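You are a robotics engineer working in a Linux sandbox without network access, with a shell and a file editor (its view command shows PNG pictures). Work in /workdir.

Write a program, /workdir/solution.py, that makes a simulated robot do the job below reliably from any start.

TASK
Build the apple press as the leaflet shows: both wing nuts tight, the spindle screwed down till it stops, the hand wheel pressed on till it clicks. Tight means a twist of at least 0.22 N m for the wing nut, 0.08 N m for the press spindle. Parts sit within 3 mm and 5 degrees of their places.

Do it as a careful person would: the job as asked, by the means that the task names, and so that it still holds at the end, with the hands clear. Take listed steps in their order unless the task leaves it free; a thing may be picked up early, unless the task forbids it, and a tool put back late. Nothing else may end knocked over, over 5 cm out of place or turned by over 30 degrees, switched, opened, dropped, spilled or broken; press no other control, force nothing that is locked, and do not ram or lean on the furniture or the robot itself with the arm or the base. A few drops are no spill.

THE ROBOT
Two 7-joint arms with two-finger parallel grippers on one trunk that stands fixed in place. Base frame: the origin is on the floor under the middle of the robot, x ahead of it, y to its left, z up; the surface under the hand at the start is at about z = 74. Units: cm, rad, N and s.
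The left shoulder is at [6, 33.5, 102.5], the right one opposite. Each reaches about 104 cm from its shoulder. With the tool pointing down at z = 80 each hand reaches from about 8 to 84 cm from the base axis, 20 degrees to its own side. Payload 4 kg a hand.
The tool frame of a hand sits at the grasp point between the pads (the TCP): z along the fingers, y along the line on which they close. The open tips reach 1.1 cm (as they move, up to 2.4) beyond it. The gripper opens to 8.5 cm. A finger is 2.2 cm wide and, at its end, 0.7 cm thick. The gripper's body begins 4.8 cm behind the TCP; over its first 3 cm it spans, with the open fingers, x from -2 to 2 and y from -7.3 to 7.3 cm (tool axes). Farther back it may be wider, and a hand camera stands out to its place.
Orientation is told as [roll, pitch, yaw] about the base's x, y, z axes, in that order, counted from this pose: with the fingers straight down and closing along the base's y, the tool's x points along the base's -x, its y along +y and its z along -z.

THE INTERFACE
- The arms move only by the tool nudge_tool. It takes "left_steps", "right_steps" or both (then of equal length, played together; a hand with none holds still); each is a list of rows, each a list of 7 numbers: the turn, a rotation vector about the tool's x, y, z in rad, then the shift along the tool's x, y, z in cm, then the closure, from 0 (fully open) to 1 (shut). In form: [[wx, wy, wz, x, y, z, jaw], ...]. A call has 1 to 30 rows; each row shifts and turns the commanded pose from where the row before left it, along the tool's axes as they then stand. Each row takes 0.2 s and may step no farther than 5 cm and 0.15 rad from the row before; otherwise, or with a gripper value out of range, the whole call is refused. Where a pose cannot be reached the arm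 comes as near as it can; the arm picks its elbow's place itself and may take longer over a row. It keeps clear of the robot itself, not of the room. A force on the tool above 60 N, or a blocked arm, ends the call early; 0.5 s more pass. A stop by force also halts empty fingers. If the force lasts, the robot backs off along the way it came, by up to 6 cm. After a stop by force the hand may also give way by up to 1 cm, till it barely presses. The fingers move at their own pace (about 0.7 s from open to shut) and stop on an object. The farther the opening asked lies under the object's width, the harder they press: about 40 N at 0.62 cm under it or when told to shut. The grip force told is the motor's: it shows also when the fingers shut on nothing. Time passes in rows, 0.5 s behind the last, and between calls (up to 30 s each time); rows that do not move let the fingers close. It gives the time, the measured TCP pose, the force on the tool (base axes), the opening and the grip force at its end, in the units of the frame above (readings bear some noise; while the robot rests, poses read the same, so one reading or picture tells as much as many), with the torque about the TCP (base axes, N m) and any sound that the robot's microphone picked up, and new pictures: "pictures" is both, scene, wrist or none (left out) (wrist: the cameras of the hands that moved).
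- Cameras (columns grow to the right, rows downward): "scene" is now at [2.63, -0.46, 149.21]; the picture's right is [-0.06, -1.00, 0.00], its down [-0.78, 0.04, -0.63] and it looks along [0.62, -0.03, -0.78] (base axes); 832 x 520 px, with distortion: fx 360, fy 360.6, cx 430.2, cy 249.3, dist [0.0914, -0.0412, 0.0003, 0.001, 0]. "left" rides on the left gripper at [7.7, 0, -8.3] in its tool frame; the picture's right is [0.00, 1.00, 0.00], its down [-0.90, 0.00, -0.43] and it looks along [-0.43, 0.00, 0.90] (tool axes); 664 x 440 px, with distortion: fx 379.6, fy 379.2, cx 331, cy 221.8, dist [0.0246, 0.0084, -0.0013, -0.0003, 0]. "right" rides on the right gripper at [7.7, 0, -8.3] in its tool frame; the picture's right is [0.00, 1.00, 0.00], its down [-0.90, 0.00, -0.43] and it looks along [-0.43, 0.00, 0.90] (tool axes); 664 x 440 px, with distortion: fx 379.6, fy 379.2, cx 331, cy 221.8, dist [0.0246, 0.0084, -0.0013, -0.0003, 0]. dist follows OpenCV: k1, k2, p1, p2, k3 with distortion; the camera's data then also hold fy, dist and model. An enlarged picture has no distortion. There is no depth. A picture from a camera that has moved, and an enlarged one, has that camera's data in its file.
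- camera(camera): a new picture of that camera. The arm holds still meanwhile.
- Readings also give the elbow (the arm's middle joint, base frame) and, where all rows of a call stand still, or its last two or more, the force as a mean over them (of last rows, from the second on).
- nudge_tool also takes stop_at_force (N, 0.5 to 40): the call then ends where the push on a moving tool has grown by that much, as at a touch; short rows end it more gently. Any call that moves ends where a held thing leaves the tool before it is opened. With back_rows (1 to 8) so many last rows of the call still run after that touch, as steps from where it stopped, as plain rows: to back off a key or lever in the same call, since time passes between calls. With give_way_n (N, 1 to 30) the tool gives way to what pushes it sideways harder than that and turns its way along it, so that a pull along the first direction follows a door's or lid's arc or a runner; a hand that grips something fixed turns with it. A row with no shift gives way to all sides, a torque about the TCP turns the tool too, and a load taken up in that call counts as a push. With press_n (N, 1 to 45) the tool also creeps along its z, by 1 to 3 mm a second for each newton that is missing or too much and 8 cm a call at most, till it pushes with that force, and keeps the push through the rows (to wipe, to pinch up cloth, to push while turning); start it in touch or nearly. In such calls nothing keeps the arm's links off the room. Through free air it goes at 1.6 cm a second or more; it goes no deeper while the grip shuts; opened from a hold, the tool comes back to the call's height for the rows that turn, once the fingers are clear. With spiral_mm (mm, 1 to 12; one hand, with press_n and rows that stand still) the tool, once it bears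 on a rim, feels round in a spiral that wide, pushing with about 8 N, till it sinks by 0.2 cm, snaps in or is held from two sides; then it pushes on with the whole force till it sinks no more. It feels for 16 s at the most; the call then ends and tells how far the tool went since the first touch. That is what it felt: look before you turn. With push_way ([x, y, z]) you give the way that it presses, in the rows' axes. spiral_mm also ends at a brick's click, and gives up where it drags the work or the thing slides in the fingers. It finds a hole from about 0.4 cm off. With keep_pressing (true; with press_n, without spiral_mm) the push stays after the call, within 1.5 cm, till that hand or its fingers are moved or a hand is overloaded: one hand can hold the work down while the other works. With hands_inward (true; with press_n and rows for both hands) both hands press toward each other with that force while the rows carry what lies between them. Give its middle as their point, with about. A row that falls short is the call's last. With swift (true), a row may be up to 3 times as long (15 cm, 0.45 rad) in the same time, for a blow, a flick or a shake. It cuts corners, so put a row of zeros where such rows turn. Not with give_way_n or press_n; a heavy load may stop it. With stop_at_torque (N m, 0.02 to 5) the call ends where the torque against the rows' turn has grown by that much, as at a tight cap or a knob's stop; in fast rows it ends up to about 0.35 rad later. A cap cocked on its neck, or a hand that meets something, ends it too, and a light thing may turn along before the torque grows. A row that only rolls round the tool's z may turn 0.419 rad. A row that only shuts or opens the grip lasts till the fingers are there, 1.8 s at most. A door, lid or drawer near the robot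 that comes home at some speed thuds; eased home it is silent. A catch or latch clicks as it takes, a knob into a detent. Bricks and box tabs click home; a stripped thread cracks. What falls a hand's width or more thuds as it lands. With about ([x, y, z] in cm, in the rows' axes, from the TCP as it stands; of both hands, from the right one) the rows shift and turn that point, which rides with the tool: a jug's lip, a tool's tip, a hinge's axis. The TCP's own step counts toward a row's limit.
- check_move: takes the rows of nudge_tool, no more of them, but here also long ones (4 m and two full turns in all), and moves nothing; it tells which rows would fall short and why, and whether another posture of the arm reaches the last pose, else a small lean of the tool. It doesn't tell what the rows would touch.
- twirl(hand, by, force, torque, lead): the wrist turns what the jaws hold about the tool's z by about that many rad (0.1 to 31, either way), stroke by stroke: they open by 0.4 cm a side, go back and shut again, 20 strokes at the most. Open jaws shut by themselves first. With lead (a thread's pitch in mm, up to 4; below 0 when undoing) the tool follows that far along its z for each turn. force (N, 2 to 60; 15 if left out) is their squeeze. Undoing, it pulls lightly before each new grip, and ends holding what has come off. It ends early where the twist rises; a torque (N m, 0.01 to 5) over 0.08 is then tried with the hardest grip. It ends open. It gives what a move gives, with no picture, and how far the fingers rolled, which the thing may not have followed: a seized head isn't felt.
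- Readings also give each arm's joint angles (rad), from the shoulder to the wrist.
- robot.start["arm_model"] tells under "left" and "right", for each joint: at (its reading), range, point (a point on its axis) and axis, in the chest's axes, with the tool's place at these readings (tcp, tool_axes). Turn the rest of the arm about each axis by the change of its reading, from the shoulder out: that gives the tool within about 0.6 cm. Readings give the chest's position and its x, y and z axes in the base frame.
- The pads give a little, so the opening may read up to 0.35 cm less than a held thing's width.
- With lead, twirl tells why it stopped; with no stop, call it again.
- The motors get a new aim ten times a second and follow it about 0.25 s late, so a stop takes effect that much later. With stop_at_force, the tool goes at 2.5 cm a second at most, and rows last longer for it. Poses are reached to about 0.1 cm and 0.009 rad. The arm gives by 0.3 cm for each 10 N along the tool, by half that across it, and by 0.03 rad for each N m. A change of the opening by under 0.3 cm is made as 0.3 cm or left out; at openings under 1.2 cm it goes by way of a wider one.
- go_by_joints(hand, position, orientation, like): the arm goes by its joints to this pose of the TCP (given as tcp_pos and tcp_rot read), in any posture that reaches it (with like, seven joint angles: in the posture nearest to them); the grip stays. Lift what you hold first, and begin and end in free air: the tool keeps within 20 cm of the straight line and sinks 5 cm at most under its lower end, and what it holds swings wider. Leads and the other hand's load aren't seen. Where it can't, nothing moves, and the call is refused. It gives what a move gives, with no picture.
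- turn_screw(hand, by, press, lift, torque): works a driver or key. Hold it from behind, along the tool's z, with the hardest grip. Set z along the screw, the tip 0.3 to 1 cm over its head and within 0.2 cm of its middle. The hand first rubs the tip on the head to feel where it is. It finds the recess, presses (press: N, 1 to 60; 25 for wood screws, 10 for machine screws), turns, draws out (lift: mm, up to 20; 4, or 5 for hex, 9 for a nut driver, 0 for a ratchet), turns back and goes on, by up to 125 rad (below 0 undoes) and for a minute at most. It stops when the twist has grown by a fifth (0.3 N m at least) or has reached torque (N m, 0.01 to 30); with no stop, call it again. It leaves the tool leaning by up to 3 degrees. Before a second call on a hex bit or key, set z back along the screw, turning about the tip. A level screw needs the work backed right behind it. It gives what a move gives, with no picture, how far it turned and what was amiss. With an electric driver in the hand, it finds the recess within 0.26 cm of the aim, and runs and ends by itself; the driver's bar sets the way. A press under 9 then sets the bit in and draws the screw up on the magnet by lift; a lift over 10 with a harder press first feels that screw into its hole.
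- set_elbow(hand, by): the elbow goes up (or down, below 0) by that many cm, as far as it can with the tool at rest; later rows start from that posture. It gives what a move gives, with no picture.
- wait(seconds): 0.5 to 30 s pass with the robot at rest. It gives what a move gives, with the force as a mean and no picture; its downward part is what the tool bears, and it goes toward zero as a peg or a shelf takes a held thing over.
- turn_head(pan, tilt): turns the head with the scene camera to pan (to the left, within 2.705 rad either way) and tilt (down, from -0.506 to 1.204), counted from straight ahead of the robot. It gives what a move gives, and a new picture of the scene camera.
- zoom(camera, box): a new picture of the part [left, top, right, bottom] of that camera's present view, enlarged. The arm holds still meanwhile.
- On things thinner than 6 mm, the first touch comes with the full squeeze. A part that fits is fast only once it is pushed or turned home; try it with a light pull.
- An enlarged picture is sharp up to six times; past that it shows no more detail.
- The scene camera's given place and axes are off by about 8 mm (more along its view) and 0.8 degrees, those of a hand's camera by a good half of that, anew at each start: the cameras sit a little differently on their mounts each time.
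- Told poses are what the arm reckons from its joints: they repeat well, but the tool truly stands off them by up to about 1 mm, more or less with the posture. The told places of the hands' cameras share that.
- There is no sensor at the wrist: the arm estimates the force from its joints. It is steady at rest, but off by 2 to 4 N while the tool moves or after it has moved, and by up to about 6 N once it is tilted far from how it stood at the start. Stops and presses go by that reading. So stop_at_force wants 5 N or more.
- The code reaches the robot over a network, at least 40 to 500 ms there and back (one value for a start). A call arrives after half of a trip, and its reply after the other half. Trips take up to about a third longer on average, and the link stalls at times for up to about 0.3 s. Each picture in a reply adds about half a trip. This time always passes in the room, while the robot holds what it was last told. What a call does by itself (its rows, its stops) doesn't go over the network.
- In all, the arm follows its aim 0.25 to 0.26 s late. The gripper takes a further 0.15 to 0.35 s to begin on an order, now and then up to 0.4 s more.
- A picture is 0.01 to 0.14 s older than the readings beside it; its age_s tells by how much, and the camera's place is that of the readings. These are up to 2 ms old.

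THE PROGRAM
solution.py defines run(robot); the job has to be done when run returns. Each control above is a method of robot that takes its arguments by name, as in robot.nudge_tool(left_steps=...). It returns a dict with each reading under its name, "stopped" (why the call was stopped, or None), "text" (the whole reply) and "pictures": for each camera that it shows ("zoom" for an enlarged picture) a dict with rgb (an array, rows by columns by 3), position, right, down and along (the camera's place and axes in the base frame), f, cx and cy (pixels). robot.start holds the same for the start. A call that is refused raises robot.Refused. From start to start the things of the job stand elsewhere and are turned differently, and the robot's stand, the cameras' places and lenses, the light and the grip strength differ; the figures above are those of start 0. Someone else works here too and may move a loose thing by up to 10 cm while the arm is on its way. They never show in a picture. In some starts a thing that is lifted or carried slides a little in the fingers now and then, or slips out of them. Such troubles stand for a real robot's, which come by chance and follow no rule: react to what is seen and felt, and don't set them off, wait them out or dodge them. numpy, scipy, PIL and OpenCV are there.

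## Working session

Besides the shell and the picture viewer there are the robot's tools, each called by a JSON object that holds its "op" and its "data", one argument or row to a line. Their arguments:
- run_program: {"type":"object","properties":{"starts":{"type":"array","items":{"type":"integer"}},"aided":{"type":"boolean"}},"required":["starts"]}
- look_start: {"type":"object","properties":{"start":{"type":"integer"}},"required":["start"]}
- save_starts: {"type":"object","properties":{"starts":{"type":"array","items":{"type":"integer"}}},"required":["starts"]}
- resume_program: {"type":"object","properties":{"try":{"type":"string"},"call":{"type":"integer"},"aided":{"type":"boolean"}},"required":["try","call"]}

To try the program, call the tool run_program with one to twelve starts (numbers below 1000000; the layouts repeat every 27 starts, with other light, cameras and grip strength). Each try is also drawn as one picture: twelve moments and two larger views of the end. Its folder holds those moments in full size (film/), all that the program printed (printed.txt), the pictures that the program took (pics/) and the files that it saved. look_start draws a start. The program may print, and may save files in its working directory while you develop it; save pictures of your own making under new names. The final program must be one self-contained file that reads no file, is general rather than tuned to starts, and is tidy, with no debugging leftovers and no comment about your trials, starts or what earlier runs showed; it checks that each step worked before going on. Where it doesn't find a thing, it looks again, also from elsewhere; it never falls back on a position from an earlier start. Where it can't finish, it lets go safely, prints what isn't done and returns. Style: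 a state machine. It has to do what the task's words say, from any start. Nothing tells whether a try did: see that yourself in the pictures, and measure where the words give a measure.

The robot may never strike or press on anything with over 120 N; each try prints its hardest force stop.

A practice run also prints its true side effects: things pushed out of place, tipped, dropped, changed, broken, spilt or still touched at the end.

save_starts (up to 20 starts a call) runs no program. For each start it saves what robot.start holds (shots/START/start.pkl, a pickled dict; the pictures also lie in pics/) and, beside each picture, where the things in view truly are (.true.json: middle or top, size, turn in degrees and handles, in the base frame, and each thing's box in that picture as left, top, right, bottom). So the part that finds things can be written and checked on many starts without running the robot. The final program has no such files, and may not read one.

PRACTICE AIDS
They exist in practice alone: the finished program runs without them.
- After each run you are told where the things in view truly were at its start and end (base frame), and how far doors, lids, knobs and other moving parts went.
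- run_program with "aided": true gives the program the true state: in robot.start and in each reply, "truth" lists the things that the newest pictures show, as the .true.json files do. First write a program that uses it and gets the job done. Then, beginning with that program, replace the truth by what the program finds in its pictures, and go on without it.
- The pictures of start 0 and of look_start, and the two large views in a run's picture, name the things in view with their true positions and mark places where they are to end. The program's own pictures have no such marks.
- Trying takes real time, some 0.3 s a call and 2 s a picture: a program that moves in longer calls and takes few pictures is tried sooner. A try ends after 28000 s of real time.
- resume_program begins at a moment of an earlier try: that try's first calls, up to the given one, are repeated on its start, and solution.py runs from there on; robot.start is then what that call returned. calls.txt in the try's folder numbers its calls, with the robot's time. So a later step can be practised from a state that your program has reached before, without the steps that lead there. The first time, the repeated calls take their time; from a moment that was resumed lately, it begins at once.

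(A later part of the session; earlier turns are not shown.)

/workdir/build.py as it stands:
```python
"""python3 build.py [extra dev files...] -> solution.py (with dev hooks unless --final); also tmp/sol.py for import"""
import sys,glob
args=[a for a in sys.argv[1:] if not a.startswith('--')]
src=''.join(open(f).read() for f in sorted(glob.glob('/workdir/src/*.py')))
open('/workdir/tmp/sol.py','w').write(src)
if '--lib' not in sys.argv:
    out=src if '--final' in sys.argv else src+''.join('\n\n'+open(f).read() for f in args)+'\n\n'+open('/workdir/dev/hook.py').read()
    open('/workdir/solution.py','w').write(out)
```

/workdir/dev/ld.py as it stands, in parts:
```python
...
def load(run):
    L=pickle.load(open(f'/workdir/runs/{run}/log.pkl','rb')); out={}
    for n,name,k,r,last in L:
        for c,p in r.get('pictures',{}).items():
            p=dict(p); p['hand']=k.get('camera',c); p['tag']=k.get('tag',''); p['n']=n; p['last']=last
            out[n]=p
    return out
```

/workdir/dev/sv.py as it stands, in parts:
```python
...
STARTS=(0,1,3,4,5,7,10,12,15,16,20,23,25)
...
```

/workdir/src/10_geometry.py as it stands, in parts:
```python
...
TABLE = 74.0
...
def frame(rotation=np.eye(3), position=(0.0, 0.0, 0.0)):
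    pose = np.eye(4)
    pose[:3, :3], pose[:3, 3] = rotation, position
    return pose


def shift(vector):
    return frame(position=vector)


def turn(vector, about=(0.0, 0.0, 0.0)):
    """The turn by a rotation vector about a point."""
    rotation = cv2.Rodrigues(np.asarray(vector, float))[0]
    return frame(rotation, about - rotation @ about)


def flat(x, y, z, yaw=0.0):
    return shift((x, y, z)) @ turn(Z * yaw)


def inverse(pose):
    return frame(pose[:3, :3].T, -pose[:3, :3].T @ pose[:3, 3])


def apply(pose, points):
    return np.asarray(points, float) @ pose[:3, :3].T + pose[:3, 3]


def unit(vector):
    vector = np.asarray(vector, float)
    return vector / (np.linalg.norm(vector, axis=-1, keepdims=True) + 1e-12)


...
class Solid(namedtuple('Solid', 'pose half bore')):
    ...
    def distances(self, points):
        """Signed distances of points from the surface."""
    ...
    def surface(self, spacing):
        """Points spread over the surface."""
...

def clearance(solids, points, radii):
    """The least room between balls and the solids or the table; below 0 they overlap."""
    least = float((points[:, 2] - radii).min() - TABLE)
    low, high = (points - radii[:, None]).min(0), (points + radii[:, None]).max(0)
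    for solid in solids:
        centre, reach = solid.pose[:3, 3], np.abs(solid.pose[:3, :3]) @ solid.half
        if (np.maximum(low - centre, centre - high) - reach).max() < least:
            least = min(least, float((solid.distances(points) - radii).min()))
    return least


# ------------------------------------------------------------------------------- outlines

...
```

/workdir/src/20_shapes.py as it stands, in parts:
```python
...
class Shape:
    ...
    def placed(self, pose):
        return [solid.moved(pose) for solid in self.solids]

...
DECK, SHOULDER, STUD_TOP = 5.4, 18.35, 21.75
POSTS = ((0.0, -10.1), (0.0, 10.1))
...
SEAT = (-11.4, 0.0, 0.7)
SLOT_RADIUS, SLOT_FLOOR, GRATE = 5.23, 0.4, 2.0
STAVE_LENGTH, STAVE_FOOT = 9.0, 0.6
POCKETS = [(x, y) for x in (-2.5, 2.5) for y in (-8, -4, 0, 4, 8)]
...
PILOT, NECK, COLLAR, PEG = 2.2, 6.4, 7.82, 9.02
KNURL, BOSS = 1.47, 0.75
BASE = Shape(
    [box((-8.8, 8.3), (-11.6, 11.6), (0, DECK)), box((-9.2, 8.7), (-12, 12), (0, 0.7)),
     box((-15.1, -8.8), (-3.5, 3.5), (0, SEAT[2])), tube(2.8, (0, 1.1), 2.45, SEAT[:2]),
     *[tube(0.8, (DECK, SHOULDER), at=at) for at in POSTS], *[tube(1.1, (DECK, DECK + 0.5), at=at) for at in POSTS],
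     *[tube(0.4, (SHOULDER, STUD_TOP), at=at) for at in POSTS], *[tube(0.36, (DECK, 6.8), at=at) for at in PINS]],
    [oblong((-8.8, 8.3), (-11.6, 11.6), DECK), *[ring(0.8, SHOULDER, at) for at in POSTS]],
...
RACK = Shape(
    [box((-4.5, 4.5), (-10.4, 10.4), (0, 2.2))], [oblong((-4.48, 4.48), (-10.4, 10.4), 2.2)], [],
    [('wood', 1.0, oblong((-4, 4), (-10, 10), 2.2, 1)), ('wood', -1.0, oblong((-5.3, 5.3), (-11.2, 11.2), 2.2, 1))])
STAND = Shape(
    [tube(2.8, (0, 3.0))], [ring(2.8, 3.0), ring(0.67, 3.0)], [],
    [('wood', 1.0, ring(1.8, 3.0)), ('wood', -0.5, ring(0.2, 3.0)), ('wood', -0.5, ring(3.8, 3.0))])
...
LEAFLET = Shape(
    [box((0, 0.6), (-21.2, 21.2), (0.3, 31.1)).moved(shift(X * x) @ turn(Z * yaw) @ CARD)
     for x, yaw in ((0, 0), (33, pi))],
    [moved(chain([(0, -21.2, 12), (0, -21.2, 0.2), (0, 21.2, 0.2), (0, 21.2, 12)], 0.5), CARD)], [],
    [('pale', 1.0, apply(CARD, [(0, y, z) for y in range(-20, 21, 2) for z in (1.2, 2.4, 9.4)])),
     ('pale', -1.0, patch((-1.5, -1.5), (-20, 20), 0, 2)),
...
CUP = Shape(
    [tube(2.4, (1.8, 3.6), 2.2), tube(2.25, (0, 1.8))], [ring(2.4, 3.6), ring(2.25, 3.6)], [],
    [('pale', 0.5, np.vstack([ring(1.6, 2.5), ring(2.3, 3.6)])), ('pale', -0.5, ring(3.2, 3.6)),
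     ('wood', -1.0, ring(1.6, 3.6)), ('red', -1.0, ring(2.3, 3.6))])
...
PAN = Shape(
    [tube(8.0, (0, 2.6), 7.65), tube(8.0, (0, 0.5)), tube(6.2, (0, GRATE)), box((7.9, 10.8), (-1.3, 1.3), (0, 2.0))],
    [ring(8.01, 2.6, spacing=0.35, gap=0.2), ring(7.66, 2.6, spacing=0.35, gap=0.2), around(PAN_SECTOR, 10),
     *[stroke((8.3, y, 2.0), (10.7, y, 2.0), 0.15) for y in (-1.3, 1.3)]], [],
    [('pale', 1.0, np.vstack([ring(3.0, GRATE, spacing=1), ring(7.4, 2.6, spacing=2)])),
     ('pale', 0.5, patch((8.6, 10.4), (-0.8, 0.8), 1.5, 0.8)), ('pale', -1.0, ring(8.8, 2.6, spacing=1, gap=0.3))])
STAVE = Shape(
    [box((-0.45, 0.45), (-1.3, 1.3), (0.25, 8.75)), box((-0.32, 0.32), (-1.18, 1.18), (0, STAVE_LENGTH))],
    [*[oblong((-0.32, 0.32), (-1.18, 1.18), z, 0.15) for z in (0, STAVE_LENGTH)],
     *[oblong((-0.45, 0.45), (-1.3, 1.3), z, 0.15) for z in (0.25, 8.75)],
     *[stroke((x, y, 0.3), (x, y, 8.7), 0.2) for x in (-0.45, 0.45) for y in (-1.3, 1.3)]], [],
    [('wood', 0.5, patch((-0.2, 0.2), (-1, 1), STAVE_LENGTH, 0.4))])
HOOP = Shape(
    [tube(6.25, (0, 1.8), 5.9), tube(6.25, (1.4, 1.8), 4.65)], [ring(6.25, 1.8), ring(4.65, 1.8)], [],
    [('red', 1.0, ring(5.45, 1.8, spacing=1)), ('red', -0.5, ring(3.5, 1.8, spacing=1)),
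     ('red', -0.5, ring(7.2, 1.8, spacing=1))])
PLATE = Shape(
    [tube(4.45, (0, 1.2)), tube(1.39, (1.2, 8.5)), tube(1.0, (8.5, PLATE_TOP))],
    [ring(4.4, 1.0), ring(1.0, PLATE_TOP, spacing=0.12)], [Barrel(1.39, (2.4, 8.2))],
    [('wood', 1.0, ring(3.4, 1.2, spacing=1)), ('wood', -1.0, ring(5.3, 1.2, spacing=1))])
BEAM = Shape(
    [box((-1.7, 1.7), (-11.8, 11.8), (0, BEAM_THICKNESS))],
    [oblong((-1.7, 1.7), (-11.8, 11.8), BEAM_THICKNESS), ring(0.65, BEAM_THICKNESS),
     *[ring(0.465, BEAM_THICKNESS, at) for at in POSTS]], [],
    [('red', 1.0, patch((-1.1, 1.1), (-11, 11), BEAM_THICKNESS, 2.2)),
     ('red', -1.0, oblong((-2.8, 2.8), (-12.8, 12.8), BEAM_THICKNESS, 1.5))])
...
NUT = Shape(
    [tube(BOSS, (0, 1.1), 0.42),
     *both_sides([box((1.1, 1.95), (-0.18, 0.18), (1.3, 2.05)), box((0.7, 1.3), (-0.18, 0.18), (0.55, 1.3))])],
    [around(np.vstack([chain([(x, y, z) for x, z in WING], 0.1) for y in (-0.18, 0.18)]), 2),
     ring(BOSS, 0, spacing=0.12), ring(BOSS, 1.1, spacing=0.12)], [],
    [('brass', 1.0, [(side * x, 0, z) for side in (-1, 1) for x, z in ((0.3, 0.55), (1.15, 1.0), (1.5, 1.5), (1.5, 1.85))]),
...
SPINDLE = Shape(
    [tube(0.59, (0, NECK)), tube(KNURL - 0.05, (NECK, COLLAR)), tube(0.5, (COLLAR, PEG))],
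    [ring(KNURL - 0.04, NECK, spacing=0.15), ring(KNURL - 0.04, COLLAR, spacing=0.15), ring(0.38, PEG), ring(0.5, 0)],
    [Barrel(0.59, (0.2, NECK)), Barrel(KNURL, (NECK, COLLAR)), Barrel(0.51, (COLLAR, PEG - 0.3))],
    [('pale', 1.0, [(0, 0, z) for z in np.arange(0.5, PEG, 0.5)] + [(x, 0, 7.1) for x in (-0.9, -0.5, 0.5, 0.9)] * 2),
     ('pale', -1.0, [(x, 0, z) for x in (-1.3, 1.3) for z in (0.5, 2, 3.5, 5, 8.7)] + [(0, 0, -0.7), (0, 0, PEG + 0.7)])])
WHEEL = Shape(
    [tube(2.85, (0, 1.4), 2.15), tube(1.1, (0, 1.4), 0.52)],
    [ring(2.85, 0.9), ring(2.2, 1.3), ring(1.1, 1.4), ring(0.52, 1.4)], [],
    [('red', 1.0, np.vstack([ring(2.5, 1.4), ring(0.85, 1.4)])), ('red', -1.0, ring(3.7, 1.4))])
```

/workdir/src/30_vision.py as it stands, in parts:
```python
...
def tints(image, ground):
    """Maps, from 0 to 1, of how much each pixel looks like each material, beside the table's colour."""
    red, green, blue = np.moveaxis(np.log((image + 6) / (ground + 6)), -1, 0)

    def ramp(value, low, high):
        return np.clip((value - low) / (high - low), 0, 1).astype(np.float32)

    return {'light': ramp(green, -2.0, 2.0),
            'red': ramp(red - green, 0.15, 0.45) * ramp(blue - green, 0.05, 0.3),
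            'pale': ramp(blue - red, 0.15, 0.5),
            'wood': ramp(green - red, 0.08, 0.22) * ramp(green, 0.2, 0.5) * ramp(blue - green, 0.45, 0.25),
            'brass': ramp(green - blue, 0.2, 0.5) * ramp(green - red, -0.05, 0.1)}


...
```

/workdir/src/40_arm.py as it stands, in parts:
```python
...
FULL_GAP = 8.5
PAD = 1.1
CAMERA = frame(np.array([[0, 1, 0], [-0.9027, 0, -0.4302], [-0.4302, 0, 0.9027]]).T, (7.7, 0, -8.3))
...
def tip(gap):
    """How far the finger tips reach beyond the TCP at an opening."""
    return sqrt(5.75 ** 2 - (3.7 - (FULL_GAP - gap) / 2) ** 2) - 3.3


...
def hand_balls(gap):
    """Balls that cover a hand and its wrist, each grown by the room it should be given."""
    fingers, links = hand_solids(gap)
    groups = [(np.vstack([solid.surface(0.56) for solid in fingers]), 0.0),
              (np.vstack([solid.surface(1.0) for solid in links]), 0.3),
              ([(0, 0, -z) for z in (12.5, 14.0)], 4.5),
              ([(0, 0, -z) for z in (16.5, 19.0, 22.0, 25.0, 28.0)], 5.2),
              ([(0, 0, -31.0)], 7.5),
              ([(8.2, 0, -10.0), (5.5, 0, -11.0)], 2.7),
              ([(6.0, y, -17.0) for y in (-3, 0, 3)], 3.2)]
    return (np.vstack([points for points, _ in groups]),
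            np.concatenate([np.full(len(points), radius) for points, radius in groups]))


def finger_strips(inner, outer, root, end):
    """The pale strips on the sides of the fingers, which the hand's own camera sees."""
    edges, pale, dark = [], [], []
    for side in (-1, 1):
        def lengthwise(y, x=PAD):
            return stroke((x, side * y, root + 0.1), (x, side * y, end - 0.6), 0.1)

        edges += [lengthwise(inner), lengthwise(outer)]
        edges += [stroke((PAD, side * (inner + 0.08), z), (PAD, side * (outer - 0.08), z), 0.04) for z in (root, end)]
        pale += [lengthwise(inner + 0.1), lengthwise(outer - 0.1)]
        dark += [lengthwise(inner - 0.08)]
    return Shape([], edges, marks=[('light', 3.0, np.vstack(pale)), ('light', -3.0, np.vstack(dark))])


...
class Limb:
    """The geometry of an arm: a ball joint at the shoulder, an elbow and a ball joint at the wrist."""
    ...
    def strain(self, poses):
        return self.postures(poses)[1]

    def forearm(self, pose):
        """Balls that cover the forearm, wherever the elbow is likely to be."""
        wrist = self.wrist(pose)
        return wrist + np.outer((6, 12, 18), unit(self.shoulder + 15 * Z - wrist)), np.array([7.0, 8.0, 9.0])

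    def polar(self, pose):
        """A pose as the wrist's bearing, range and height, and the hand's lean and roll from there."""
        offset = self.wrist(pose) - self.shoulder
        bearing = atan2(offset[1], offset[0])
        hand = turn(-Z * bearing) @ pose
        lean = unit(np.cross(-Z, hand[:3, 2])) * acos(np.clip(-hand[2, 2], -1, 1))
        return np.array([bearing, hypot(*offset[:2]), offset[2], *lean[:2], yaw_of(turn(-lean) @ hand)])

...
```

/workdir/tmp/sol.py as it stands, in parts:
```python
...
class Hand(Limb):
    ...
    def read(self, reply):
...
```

View /workdir/tmp/m1.png

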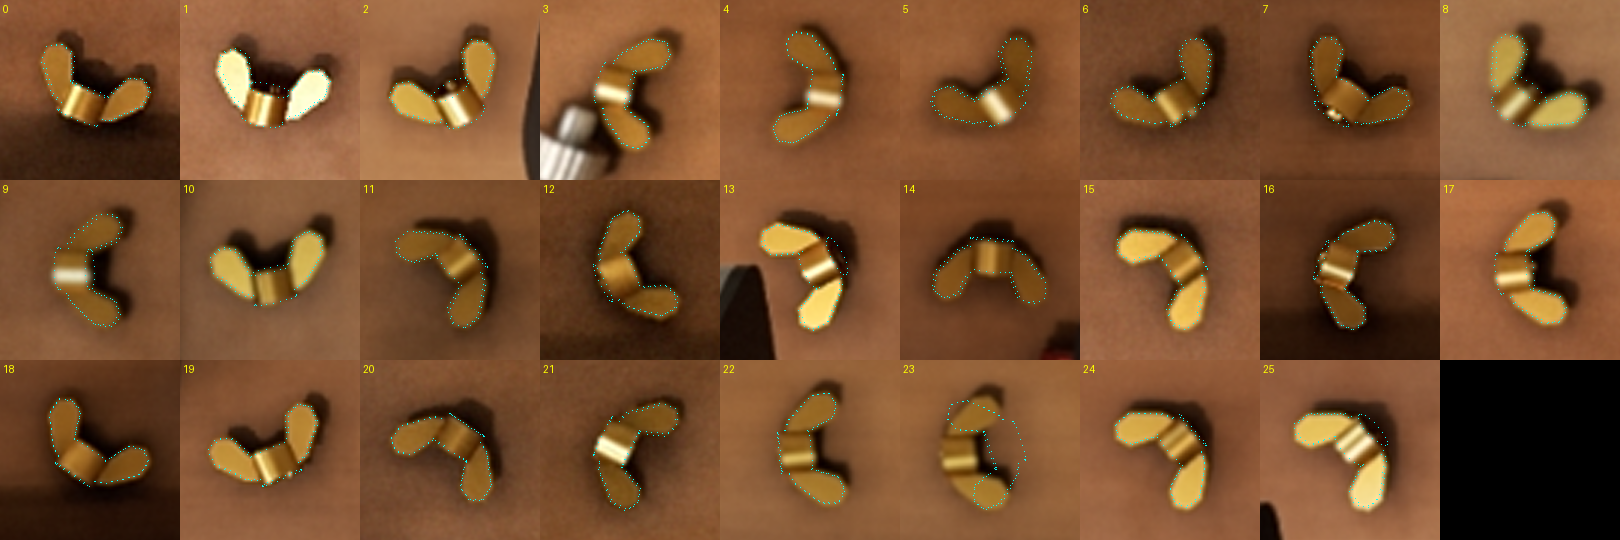

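```bash
cd /workdir && python3 - <<'E'
import re
s=open('src/10_geometry.py').read()
a=s.index('def clearance('); b=s.index('# ------------------------------------------------------------------------------- outlines')
s=s[:a]+'''class Obstacles:
    """Solids to keep clear of, and the table under them."""

    def __init__(self, solids):
        self.solids = list(solids)
        self.centres = np.reshape([solid.pose[:3, 3] for solid in self.solids], (-1, 3))
        self.reaches = np.reshape([np.abs(solid.pose[:3, :3]) @ solid.half for solid in self.solids], (-1, 3))

    def room(self, points, radii, enough=2.0):
        """The least room that balls are left, counted up to enough; below 0 they run into something."""
        radii = np.broadcast_to(radii, len(points))
        low, high = (points - radii[:, None]).min(0), (points + radii[:, None]).max(0)
        least = min(enough, low[2] - TABLE)
        bounds = (np.maximum(low - self.centres, self.centres - high) - self.reaches).max(1)
        for k in np.argsort(bounds):
            if bounds[k] >= least or least < 0:
                break
            least = min(least, (self.solids[k].distances(points) - radii).min())
        return float(least)


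'''+s[b:]
open('src/10_geometry.py','w').write(s)
s=open('src/30_vision.py').read()
s=s.replace("ramp(green - blue, 0.2, 0.5) * ramp(green - red, -0.05, 0.1)","ramp(green - blue + 1.3 * (green - red), 0.15, 0.42)")
open('src/30_vision.py','w').write(s)
s=open('src/40_arm.py').read()
a=s.index('    groups = [(np.vstack([solid.surface(0.56)'); b=s.index('def finger_strips')
s=s[:a]+'''    wrist = np.array([*[(0, 0, -z, 4.5) for z in (12.5, 14.0)], *[(0, 0, -z, 5.2) for z in (16.5, 19, 22, 25, 28)],
                      (0, 0, -31, 7.5), (8.2, 0, -10, 2.7), (5.5, 0, -11, 2.7), *[(6, y, -17, 3.2) for y in (-3, 0, 3)]])
    return [(np.vstack([solid.surface(0.56) for solid in fingers]), 0.0),
            (np.vstack([solid.surface(1.0) for solid in links]), 0.2), (wrist[:, :3], wrist[:, 3])]


'''+s[b:]
a=s.index('    def forearm('); b=s.index('    def polar(')
s=s[:a]+'''    def room(self, pose, gap, obstacles, enough=2.0):
        """The room round the hand and round the forearm, wherever the elbow is likely to be."""
        for points, radii in hand_balls(round(min(max(gap, 0), FULL_GAP), 1)):
            enough = obstacles.room(apply(pose, points), radii, enough)
        wrist = self.wrist(pose)
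        return obstacles.room(wrist + np.outer((6, 12, 18), unit(self.shoulder + 15 * Z - wrist)), (7, 8, 9), enough)

'''+s[b:]
open('src/40_arm.py','w').write(s)
E
cat > src/60_parts.py <<'E'


# ------------------------------------------------------------------------------- the parts

Grip = namedtuple('Grip', 'tool width spare cost rough')
Rest = namedtuple('Rest', 'pose period grips')
Kind = namedtuple('Kind', 'name shape twins rests score support')
LEANS = (0, 8, 15, 22, 28, 34, 40, 46, 52)


def pinches(contact, closing, depth, width, spare, leans=LEANS, up=Z, cost=0.0, rough=False):
    """Grips that close along an axis, leaning about it, with the pads' low corner depth under the contact.

    They open by spare more than the width. Rough grips serve only to move a part to a better place.
    """
    grips, side = [], np.cross(closing, up)
    for lean in map(radians, leans):
        back, across = up * cos(lean) + side * sin(lean), side * cos(lean) - up * sin(lean)
        inset = min(PAD, depth / (abs(sin(lean)) + cos(lean)))
        overlap = (depth - inset * abs(sin(lean))) / cos(lean)
        origin = contact + back * (tip(width) - overlap) - np.sign(lean) * across * (PAD - inset)
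        for way in (np.array(closing, float), -np.array(closing, float)):
            tool = frame(np.c_[np.cross(back, way), way, -back], origin)
            grips.append(Grip(tool, width, spare, cost + 0.6 * lean ** 2, rough))
    return grips


def either_way(leans):
    return sorted({*leans, *(-lean for lean in leans)})


def spins(count):
    return np.array([turn(Z * 2 * pi * k / count) for k in range(count)])


def resting(height=0.0, tilt=(0.0, 0.0, 0.0)):
    return shift(Z * (TABLE + height)) @ turn(tilt)


def fixture(name, shape, period, score):
    return Kind(name, shape, spins(1), [Rest(resting(), period, [])], score, 0.3)


def pan_grips():
    return [grip for way in map(heading, np.radians(range(30, 331, 15)))
            for grip in pinches(7.79 * way + 2.1 * Z, way, 0.68, 0.43, 0.8, either_way(LEANS))]


def stave_grips():
    return (pinches((0, 0, 8.0), X, 1.1, 0.9, 1.0) + pinches((0, 0.35, 8.35), X, 0.65, 0.9, 0.8, cost=0.3)
            + pinches((0, 0, 8.1), Y, 0.85, 2.6, 1.0, cost=0.6))


def nut_grips():
    leans = either_way(LEANS + (58, 64, 70))
    slant = [(side * 0.77, 0, -0.63) for side in (-1, 1)]
    return (pinches((0, 0, 1.65), X, 0.58, 4.0, 1.0, leans, Y)
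            + [grip for way in slant for grip in pinches((-0.68 * way[0], 0, 1.05), unit(way), 0.58, 3.3, 0.9, leans, Y, 1, True)]
            + [grip for x in (-0.9, 0.9) for grip in pinches((x, 0, 1.11), Z, 0.58, 2.22, 0.9, leans, Y, 2, True)])


SPINDLE_DROOP = 0.135


def spindle_grips():
    leans, up = either_way(LEANS + (58, 64)), apply(turn(X * SPINDLE_DROOP), Y)
    return (pinches((0, 0, (NECK + COLLAR) / 2), X, 1.05, 2 * KNURL - 0.04, 1.2, leans, up)
            + pinches((0, 0, 4.2), X, 0.85, 1.18, 1.0, leans, up, 1, True))


KINDS = {kind.name: kind for kind in (
    fixture('base', BASE, 2 * pi, 1.3),
    fixture('leaflet', LEAFLET, 2 * pi, 1.1),
    fixture('rack', RACK, pi, 0.6),
    fixture('stand', STAND, 0, 1.0),
    Kind('pan', PAN, spins(1), [Rest(resting(), 2 * pi, pan_grips())], 1.5, 0.4),
    Kind('hoop', HOOP, spins(24), [Rest(resting(), 0, pinches((5.385, 0, 1.3), X, 1.05, 1.73, 1.4, either_way(LEANS)))], 1.0, 0.4),
    Kind('plate', PLATE, spins(24), [Rest(resting(), 0, pinches((0, 0, 7.5), X, 1.1, 2.78, 1.4))], 0.9, 0.4),
    Kind('beam', BEAM, spins(2), [Rest(resting(), pi, pinches((0, 0, 1.1), X, 0.85, 3.4, 1.4))], 0.75, 0.4),
    Kind('cup', CUP, spins(24), [Rest(resting(), 0, pinches((0, 0, 2.9), X, 1.2, 4.8, 1.4))], 0.55, 0.4),
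    Kind('wheel', WHEEL, spins(24), [Rest(resting(), 0, pinches((0, 0, 0.8), X, 0.62, 5.7, 1.2))], 0.9, 0.4),
    Kind('spindle', SPINDLE, spins(1),
         [Rest(resting(0.57, X * (pi / 2 - SPINDLE_DROOP)), 2 * pi, spindle_grips())], 1.1, 0.3),
    Kind('nut', NUT, spins(1), [Rest(resting(BOSS, X * pi / 2), 2 * pi, nut_grips())], 0.6, 0.35),
    Kind('stave', STAVE, spins(2), [Rest(resting(STAVE_FOOT), pi, stave_grips())], 0.6, 0.35))}


class Thing:
    """A thing on the table: where it is, how it rests, and whether it is built in."""

    def __init__(self, kind, pose, rest=None):
        self.kind, self.shape, self.name = kind, kind.shape, kind.name
        self.pose, self.rest = pose, rest or kind.rests[0]
        self.built = False

    def solids(self):
        return self.shape.placed(self.pose)
E
cat > src/70_plans.py <<'E'


# ------------------------------------------------------------------------------- planning

Goal = namedtuple('Goal', 'mate offsets rise sweep', defaults=[0.0])
Plan = namedtuple('Plan', 'cost hand grip goal offset')
LEAST_ROOM, GOOD_ROOM = 0.08, 0.5
STAND_OFF, BACK_OFF, LIFT = 9.0, 3.0, 2.5


def backed(tools, length):
    return tools @ shift(-Z * length)


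def pick_way(tool):
    """The poses that a hand passes as it takes a part."""
    return [tool, backed(tool, 1.2), backed(tool, BACK_OFF), shift(Z * LIFT) @ tool]


def place_way(tool, target, goal):
    """The poses that a hand passes as it puts a part at target."""
    lifted = [shift(Z * height) @ tool for height in (goal.rise, goal.rise / 2)]
    turned = [turn(-Z * goal.sweep * share, target[:3, 3]) @ tool for share in (0.5, 1.0) if goal.sweep]
    return [tool, *lifted, *turned, backed((turned or [tool])[-1], BACK_OFF)]


class Choice:
    """The ways in which one hand can hold a part with one grip at any of some poses, cheapest first."""

    def __init__(self, hand, grip, poses, ways, strains, obstacles):
        self.hand, self.grip, self.poses, self.ways, self.obstacles = hand, grip, poses, ways, obstacles
        self.strains, self.bound = strains, strains.min()
        self.answer = None

    def best(self):
        """The least cost, with tight places counted in, and the number of its pose."""
        if self.answer is None:
            self.answer = np.inf, None
            for k in np.argsort(self.strains):
                if self.strains[k] >= self.answer[0]:
                    break
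                room = GOOD_ROOM
                for tool, gap in itertools.product(self.ways[k], (self.grip.width + self.grip.spare, self.grip.width)):
                    room = self.hand.room(tool, gap, self.obstacles, room) if room >= LEAST_ROOM else room
                cost = self.strains[k] + 2 * (1 - room / GOOD_ROOM) ** 2
                if room >= LEAST_ROOM and cost < self.answer[0]:
                    self.answer = cost, k
        return self.answer


def choices(hands, grips, poses, obstacles, goal=None):
    """A choice for each hand and grip, to take a part at one of the poses or, given a goal, to put it there."""
    found = {}
    for hand, (number, grip) in itertools.product(hands, enumerate(grips)):
        ways = np.array([place_way(pose @ grip.tool, pose, goal) if goal else pick_way(pose @ grip.tool)
                         for pose in poses])
        slant = np.arccos(np.clip(-(ways[:, 0] @ CAMERA)[:, 2, 2], -1, 1))
        strains = hand.strain(ways).reshape(len(poses), -1).max(1) + 2 * np.maximum(slant - 0.5, 0) ** 2
        strains[(ways[:, :, 2, 2] > -0.3).any(1)] = np.inf
        if strains.min() < np.inf:
            found[hand, number] = Choice(hand, grip, poses, ways, strains, obstacles)
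    return found


def pair_up(picks, places, limit=np.inf):
    """The cheapest hand and grip that serve at both ends: its cost and its two choices."""
    best = limit, None, None
    bounds = {key: picks[key].bound + places[key].bound + picks[key].grip.cost for key in picks if key in places}
    for key in sorted(bounds, key=bounds.get):
        if bounds[key] >= best[0]:
            break
        pick, place = picks[key], places[key]
        cost = pick.best()[0] + pick.grip.cost
        if cost + place.bound < best[0] and cost + place.best()[0] < best[0]:
            best = cost + place.best()[0], pick, place
    return best


def plan_from(thing, goal, cost, pick, place):
    twin = thing.kind.twins[pick.best()[1]]
    return Plan(cost, pick.hand, pick.grip._replace(tool=twin @ pick.grip.tool), goal,
                goal.offsets[place.best()[1]] @ inverse(twin))


def plan_move(hands, thing, goal, obstacles):
    """The best way to take a part straight to its goal, or None."""
    grips = [grip for grip in thing.rest.grips if not grip.rough]
    cost, pick, place = pair_up(choices(hands, grips, thing.pose @ thing.kind.twins, obstacles),
                                choices(hands, grips, goal.mate.pose @ goal.offsets, obstacles, goal))
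    return pick and plan_from(thing, goal, cost, pick, place)
E
python3 build.py --lib; cat > tmp/t3.py <<'E'
import sys; sys.path.insert(0,'/workdir/dev')
from sv import *
F=pickle.load(open('/workdir/tmp/found.pkl','rb'))
st=pickle.load(open('/workdir/shots/0/start.pkl','rb')); hands=[Limb(h,st) for h in ('left','right')]
def desc(p):
    if not p: return '----'
    T=p.goal.mate.pose@p.offset@p.grip.tool
    return '%s%d%s/%.1f'%('L' if p.hand.sign>0 else 'R',round(np.degrees(acos(min(1,-T[2,2])))),'e' if p.grip.width==2.6 else '',p.cost)
for s in STARTS:
    t=time.time(); W={k:[Thing(KINDS[k],T) for T in L] for k,L in F[s].items()}; base=W['base'][0]; pan=W['pan'][0]
    W['stave']=[Thing(KINDS['stave'],W['rack'][0].pose@flat(x,y,STAVE_FOOT)) for x,y in POCKETS]
    allt=[t for L in W.values() for t in L]; out=[]
    def obs(th): return Obstacles([x for t in allt if t is not th for x in t.solids()])
    def do(th,goal,final=None):
        p=plan_move(hands,th,goal,obs(th)); th.pose=goal.mate.pose@(goal.offsets[0] if final is None else final); out.append(th.name[:2]+':'+desc(p))
    do(W['cup'][0],Goal(base,shift(SEAT)@spins(24),1.2)); do(pan,Goal(base,flat(0,0,DECK,pi)[None],2.2))
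    slots=[turn(Z*k*pi/5)@shift((SLOT_RADIUS,0,SLOT_FLOOR)) for k in range(10)]; loose=list(W['stave'])
    for k in (5,4,6,3,7,2,8,1,9,0):
        g=Goal(pan,slots[k]@spins(2),2.3); P=[(plan_move(hands,th,g,obs(th)),th) for th in loose]; P=[x for x in P if x[0]] or P
        p,th=min(P,key=lambda x:x[0].cost if x[0] else 0); loose.remove(th); th.pose=pan.pose@slots[k]; out.append('%d:'%k+desc(p))
    do(W['hoop'][0],Goal(pan,shift(Z*8)@spins(24),2.1)); do(W['plate'][0],Goal(pan,shift(Z*GRATE)@spins(24),8.5))
    do(W['beam'][0],Goal(base,shift(Z*SHOULDER)@spins(2),4.1))
    for n,at in zip(W['nut'],POSTS): do(n,Goal(base,shift((*at,STUD_TOP-.2))@spins(24),0.8,1.6),shift((*at,20.35)))
    do(W['spindle'][0],Goal(base,shift(Z*18.15)@spins(24),2.8,1.6),shift(Z*16.1)); do(W['wheel'][0],Goal(base,shift(Z*(16.1+COLLAR))@spins(24),1.8))
    print(s,base.pose[:2,3].round(),' '.join(out),'%.0fs'%(time.time()-t),flush=True)
E
python3 tmp/t3.py
```

```text
0 [68. -5.] cu:R0/0.0 pa:R15/0.0 5:R40/0.5 4:R8/0.7 6:L15/1.5 3:---- 7:---- 2:L15/0.7 8:L8/0.3 1:L15/0.4 9:L8/0.7 0:L8/0.3 ho:L15/1.1 pl:L22/0.1 be:R34/0.9 nu:---- nu:R68/4.4 sp:R42/1.4 wh:R22/0.9 10s
1 [68.  5.] cu:R8/0.0 pa:R0/0.0 5:L34/0.7 4:---- 6:L8/0.5 3:---- 7:L0/0.7 2:L8/0.1 8:L8/0.1 1:L8/0.1 9:L0/0.0 0:L0/0.0 ho:L0/1.0 pl:L15/0.0 be:L28/0.8 nu:L62/3.7 nu:---- sp:R67/0.5 wh:R28/1.0 9s
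3 [73.  5.] cu:R8/0.0 pa:R22/0.1 5:---- 4:---- 6:L15/1.9 3:---- 7:---- 2:L15/0.5 8:L8/0.3 1:L8/0.4 9:L8/0.5 0:L8/0.4 ho:L15/1.1 pl:L22/0.1 be:L40/1.5 nu:L56/3.1 nu:R68/1.7 sp:---- wh:R46/1.3 9s
4 [68.  5.] cu:R0/0.0 pa:R15/0.0 5:L34/0.7 4:---- 6:L8/0.5 3:---- 7:L0/0.7 2:L8/0.1 8:L8/0.1 1:L8/0.1 9:L0/0.0 0:L0/0.0 ho:L0/1.0 pl:L15/0.0 be:L34/0.7 nu:---- nu:---- sp:---- wh:R22/1.0 9s
5 [68. 10.] cu:R8/0.0 pa:---- 5:L34/0.6 4:L15/2.2 6:L8/0.3 3:L0/1.4 7:L0/0.3 2:L8/0.1 8:L0/0.0 1:L0/0.0 9:L0/0.0 0:L0/0.0 ho:L0/1.0 pl:L15/0.0 be:L28/0.7 nu:R68/1.5 nu:R68/1.4 sp:R67/0.5 wh:R28/1.0 9s
7 [68. 15.] cu:R8/0.0 pa:---- 5:L28/0.6 4:L8/0.9 6:L8/0.1 3:L0/0.7 7:L0/0.1 2:L8/0.1 8:L0/0.0 1:L0/0.0 9:L0/0.0 0:L0/0.0 ho:L15/1.1 pl:L8/0.0 be:L22/0.6 nu:---- nu:L56/3.4 sp:---- wh:R34/1.1 8s
10 [68. 15.] cu:R8/0.0 pa:L22/0.1 5:L28/0.5 4:L8/0.9 6:L8/0.1 3:L0/0.7 7:L0/0.1 2:L8/0.1 8:L0/0.0 1:L0/0.0 9:L0/0.0 0:L0/0.0 ho:L8/1.0 pl:L22/0.1 be:L22/0.6 nu:---- nu:R68/1.5 sp:R67/0.5 wh:R40/1.1 8s
12 [68. -5.] cu:R8/0.0 pa:R0/0.0 5:R34/0.6 4:R8/0.5 6:L15/1.5 3:R0/0.7 7:---- 2:R8/0.1 8:L8/0.3 1:R8/0.3 9:R15/0.3 0:L8/0.3 ho:L15/1.1 pl:L22/0.1 be:R34/0.9 nu:L68/1.5 nu:R68/1.5 sp:R67/0.5 wh:R15/0.9 10s
15 [68. 10.] cu:R15/0.0 pa:R15/0.0 5:L34/0.6 4:L15/2.2 6:L8/0.2 3:L0/1.4 7:L0/0.3 2:L8/0.1 8:L0/0.0 1:L0/0.0 9:L0/0.0 0:L0/0.0 ho:L0/1.0 pl:L15/0.0 be:L28/0.7 nu:---- nu:R68/1.4 sp:R67/4.8 wh:R46/1.3 9s
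16 [68. 15.] cu:R15/0.0 pa:L22/0.1 5:L28/0.6 4:L8/0.9 6:L8/0.1 3:L0/0.7 7:L0/0.1 2:L8/0.1 8:L0/0.0 1:L0/0.0 9:L0/0.0 0:L0/0.0 ho:L8/1.0 pl:L34/0.2 be:L22/0.6 nu:---- nu:---- sp:---- wh:R34/1.0 8s
20 [73. -0.] cu:R0/0.0 pa:R15/0.0 5:---- 4:---- 6:---- 3:---- 7:---- 2:L22/0.7 8:L15/0.5 1:L15/0.5 9:L8/1.2 0:L15/0.7 ho:L34/1.2 pl:L28/0.1 be:L46/1.5 nu:R68/1.6 nu:R68/1.4 sp:---- wh:R52/1.5 9s
23 [68. 10.] cu:R8/0.0 pa:R15/0.0 5:L34/0.6 4:L15/2.2 6:L8/0.3 3:L0/1.4 7:L0/0.3 2:L8/0.1 8:L0/0.0 1:L0/0.0 9:L0/0.0 0:L0/0.0 ho:L8/1.0 pl:L15/0.0 be:L28/0.7 nu:---- nu:R68/1.4 sp:---- wh:R46/1.3 8s
25 [73.  0.] cu:R0/0.0 pa:R15/0.0 5:---- 4:---- 6:---- 3:---- 7:---- 2:L22/0.7 8:L15/0.4 1:L15/0.4 9:L8/1.2 0:L15/0.7 ho:L34/1.3 pl:L34/0.3 be:L46/1.5 nu:R68/1.5 nu:R68/1.4 sp:---- wh:R34/1.1 9s
```

```bash
cd /workdir; ls; wc -l src/*.py dev/*.py
```

```text
build.py
dev
montage.py
pics
runs
shots
solution.py
src
start0
tmp
  251 src/10_geometry.py
  121 src/20_shapes.py
  225 src/30_vision.py
  160 src/40_arm.py
   97 src/50_hand.py
   97 src/60_parts.py
   90 src/70_plans.py
   55 dev/ba.py
   23 dev/e1.py
   43 dev/e2.py
   21 dev/e3.py
   42 dev/e4.py
   14 dev/e5.py
   29 dev/hook.py
   10 dev/ld.py
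   75 dev/lib0.py
   46 dev/meas.py
   68 dev/sv.py
 1467 total
```

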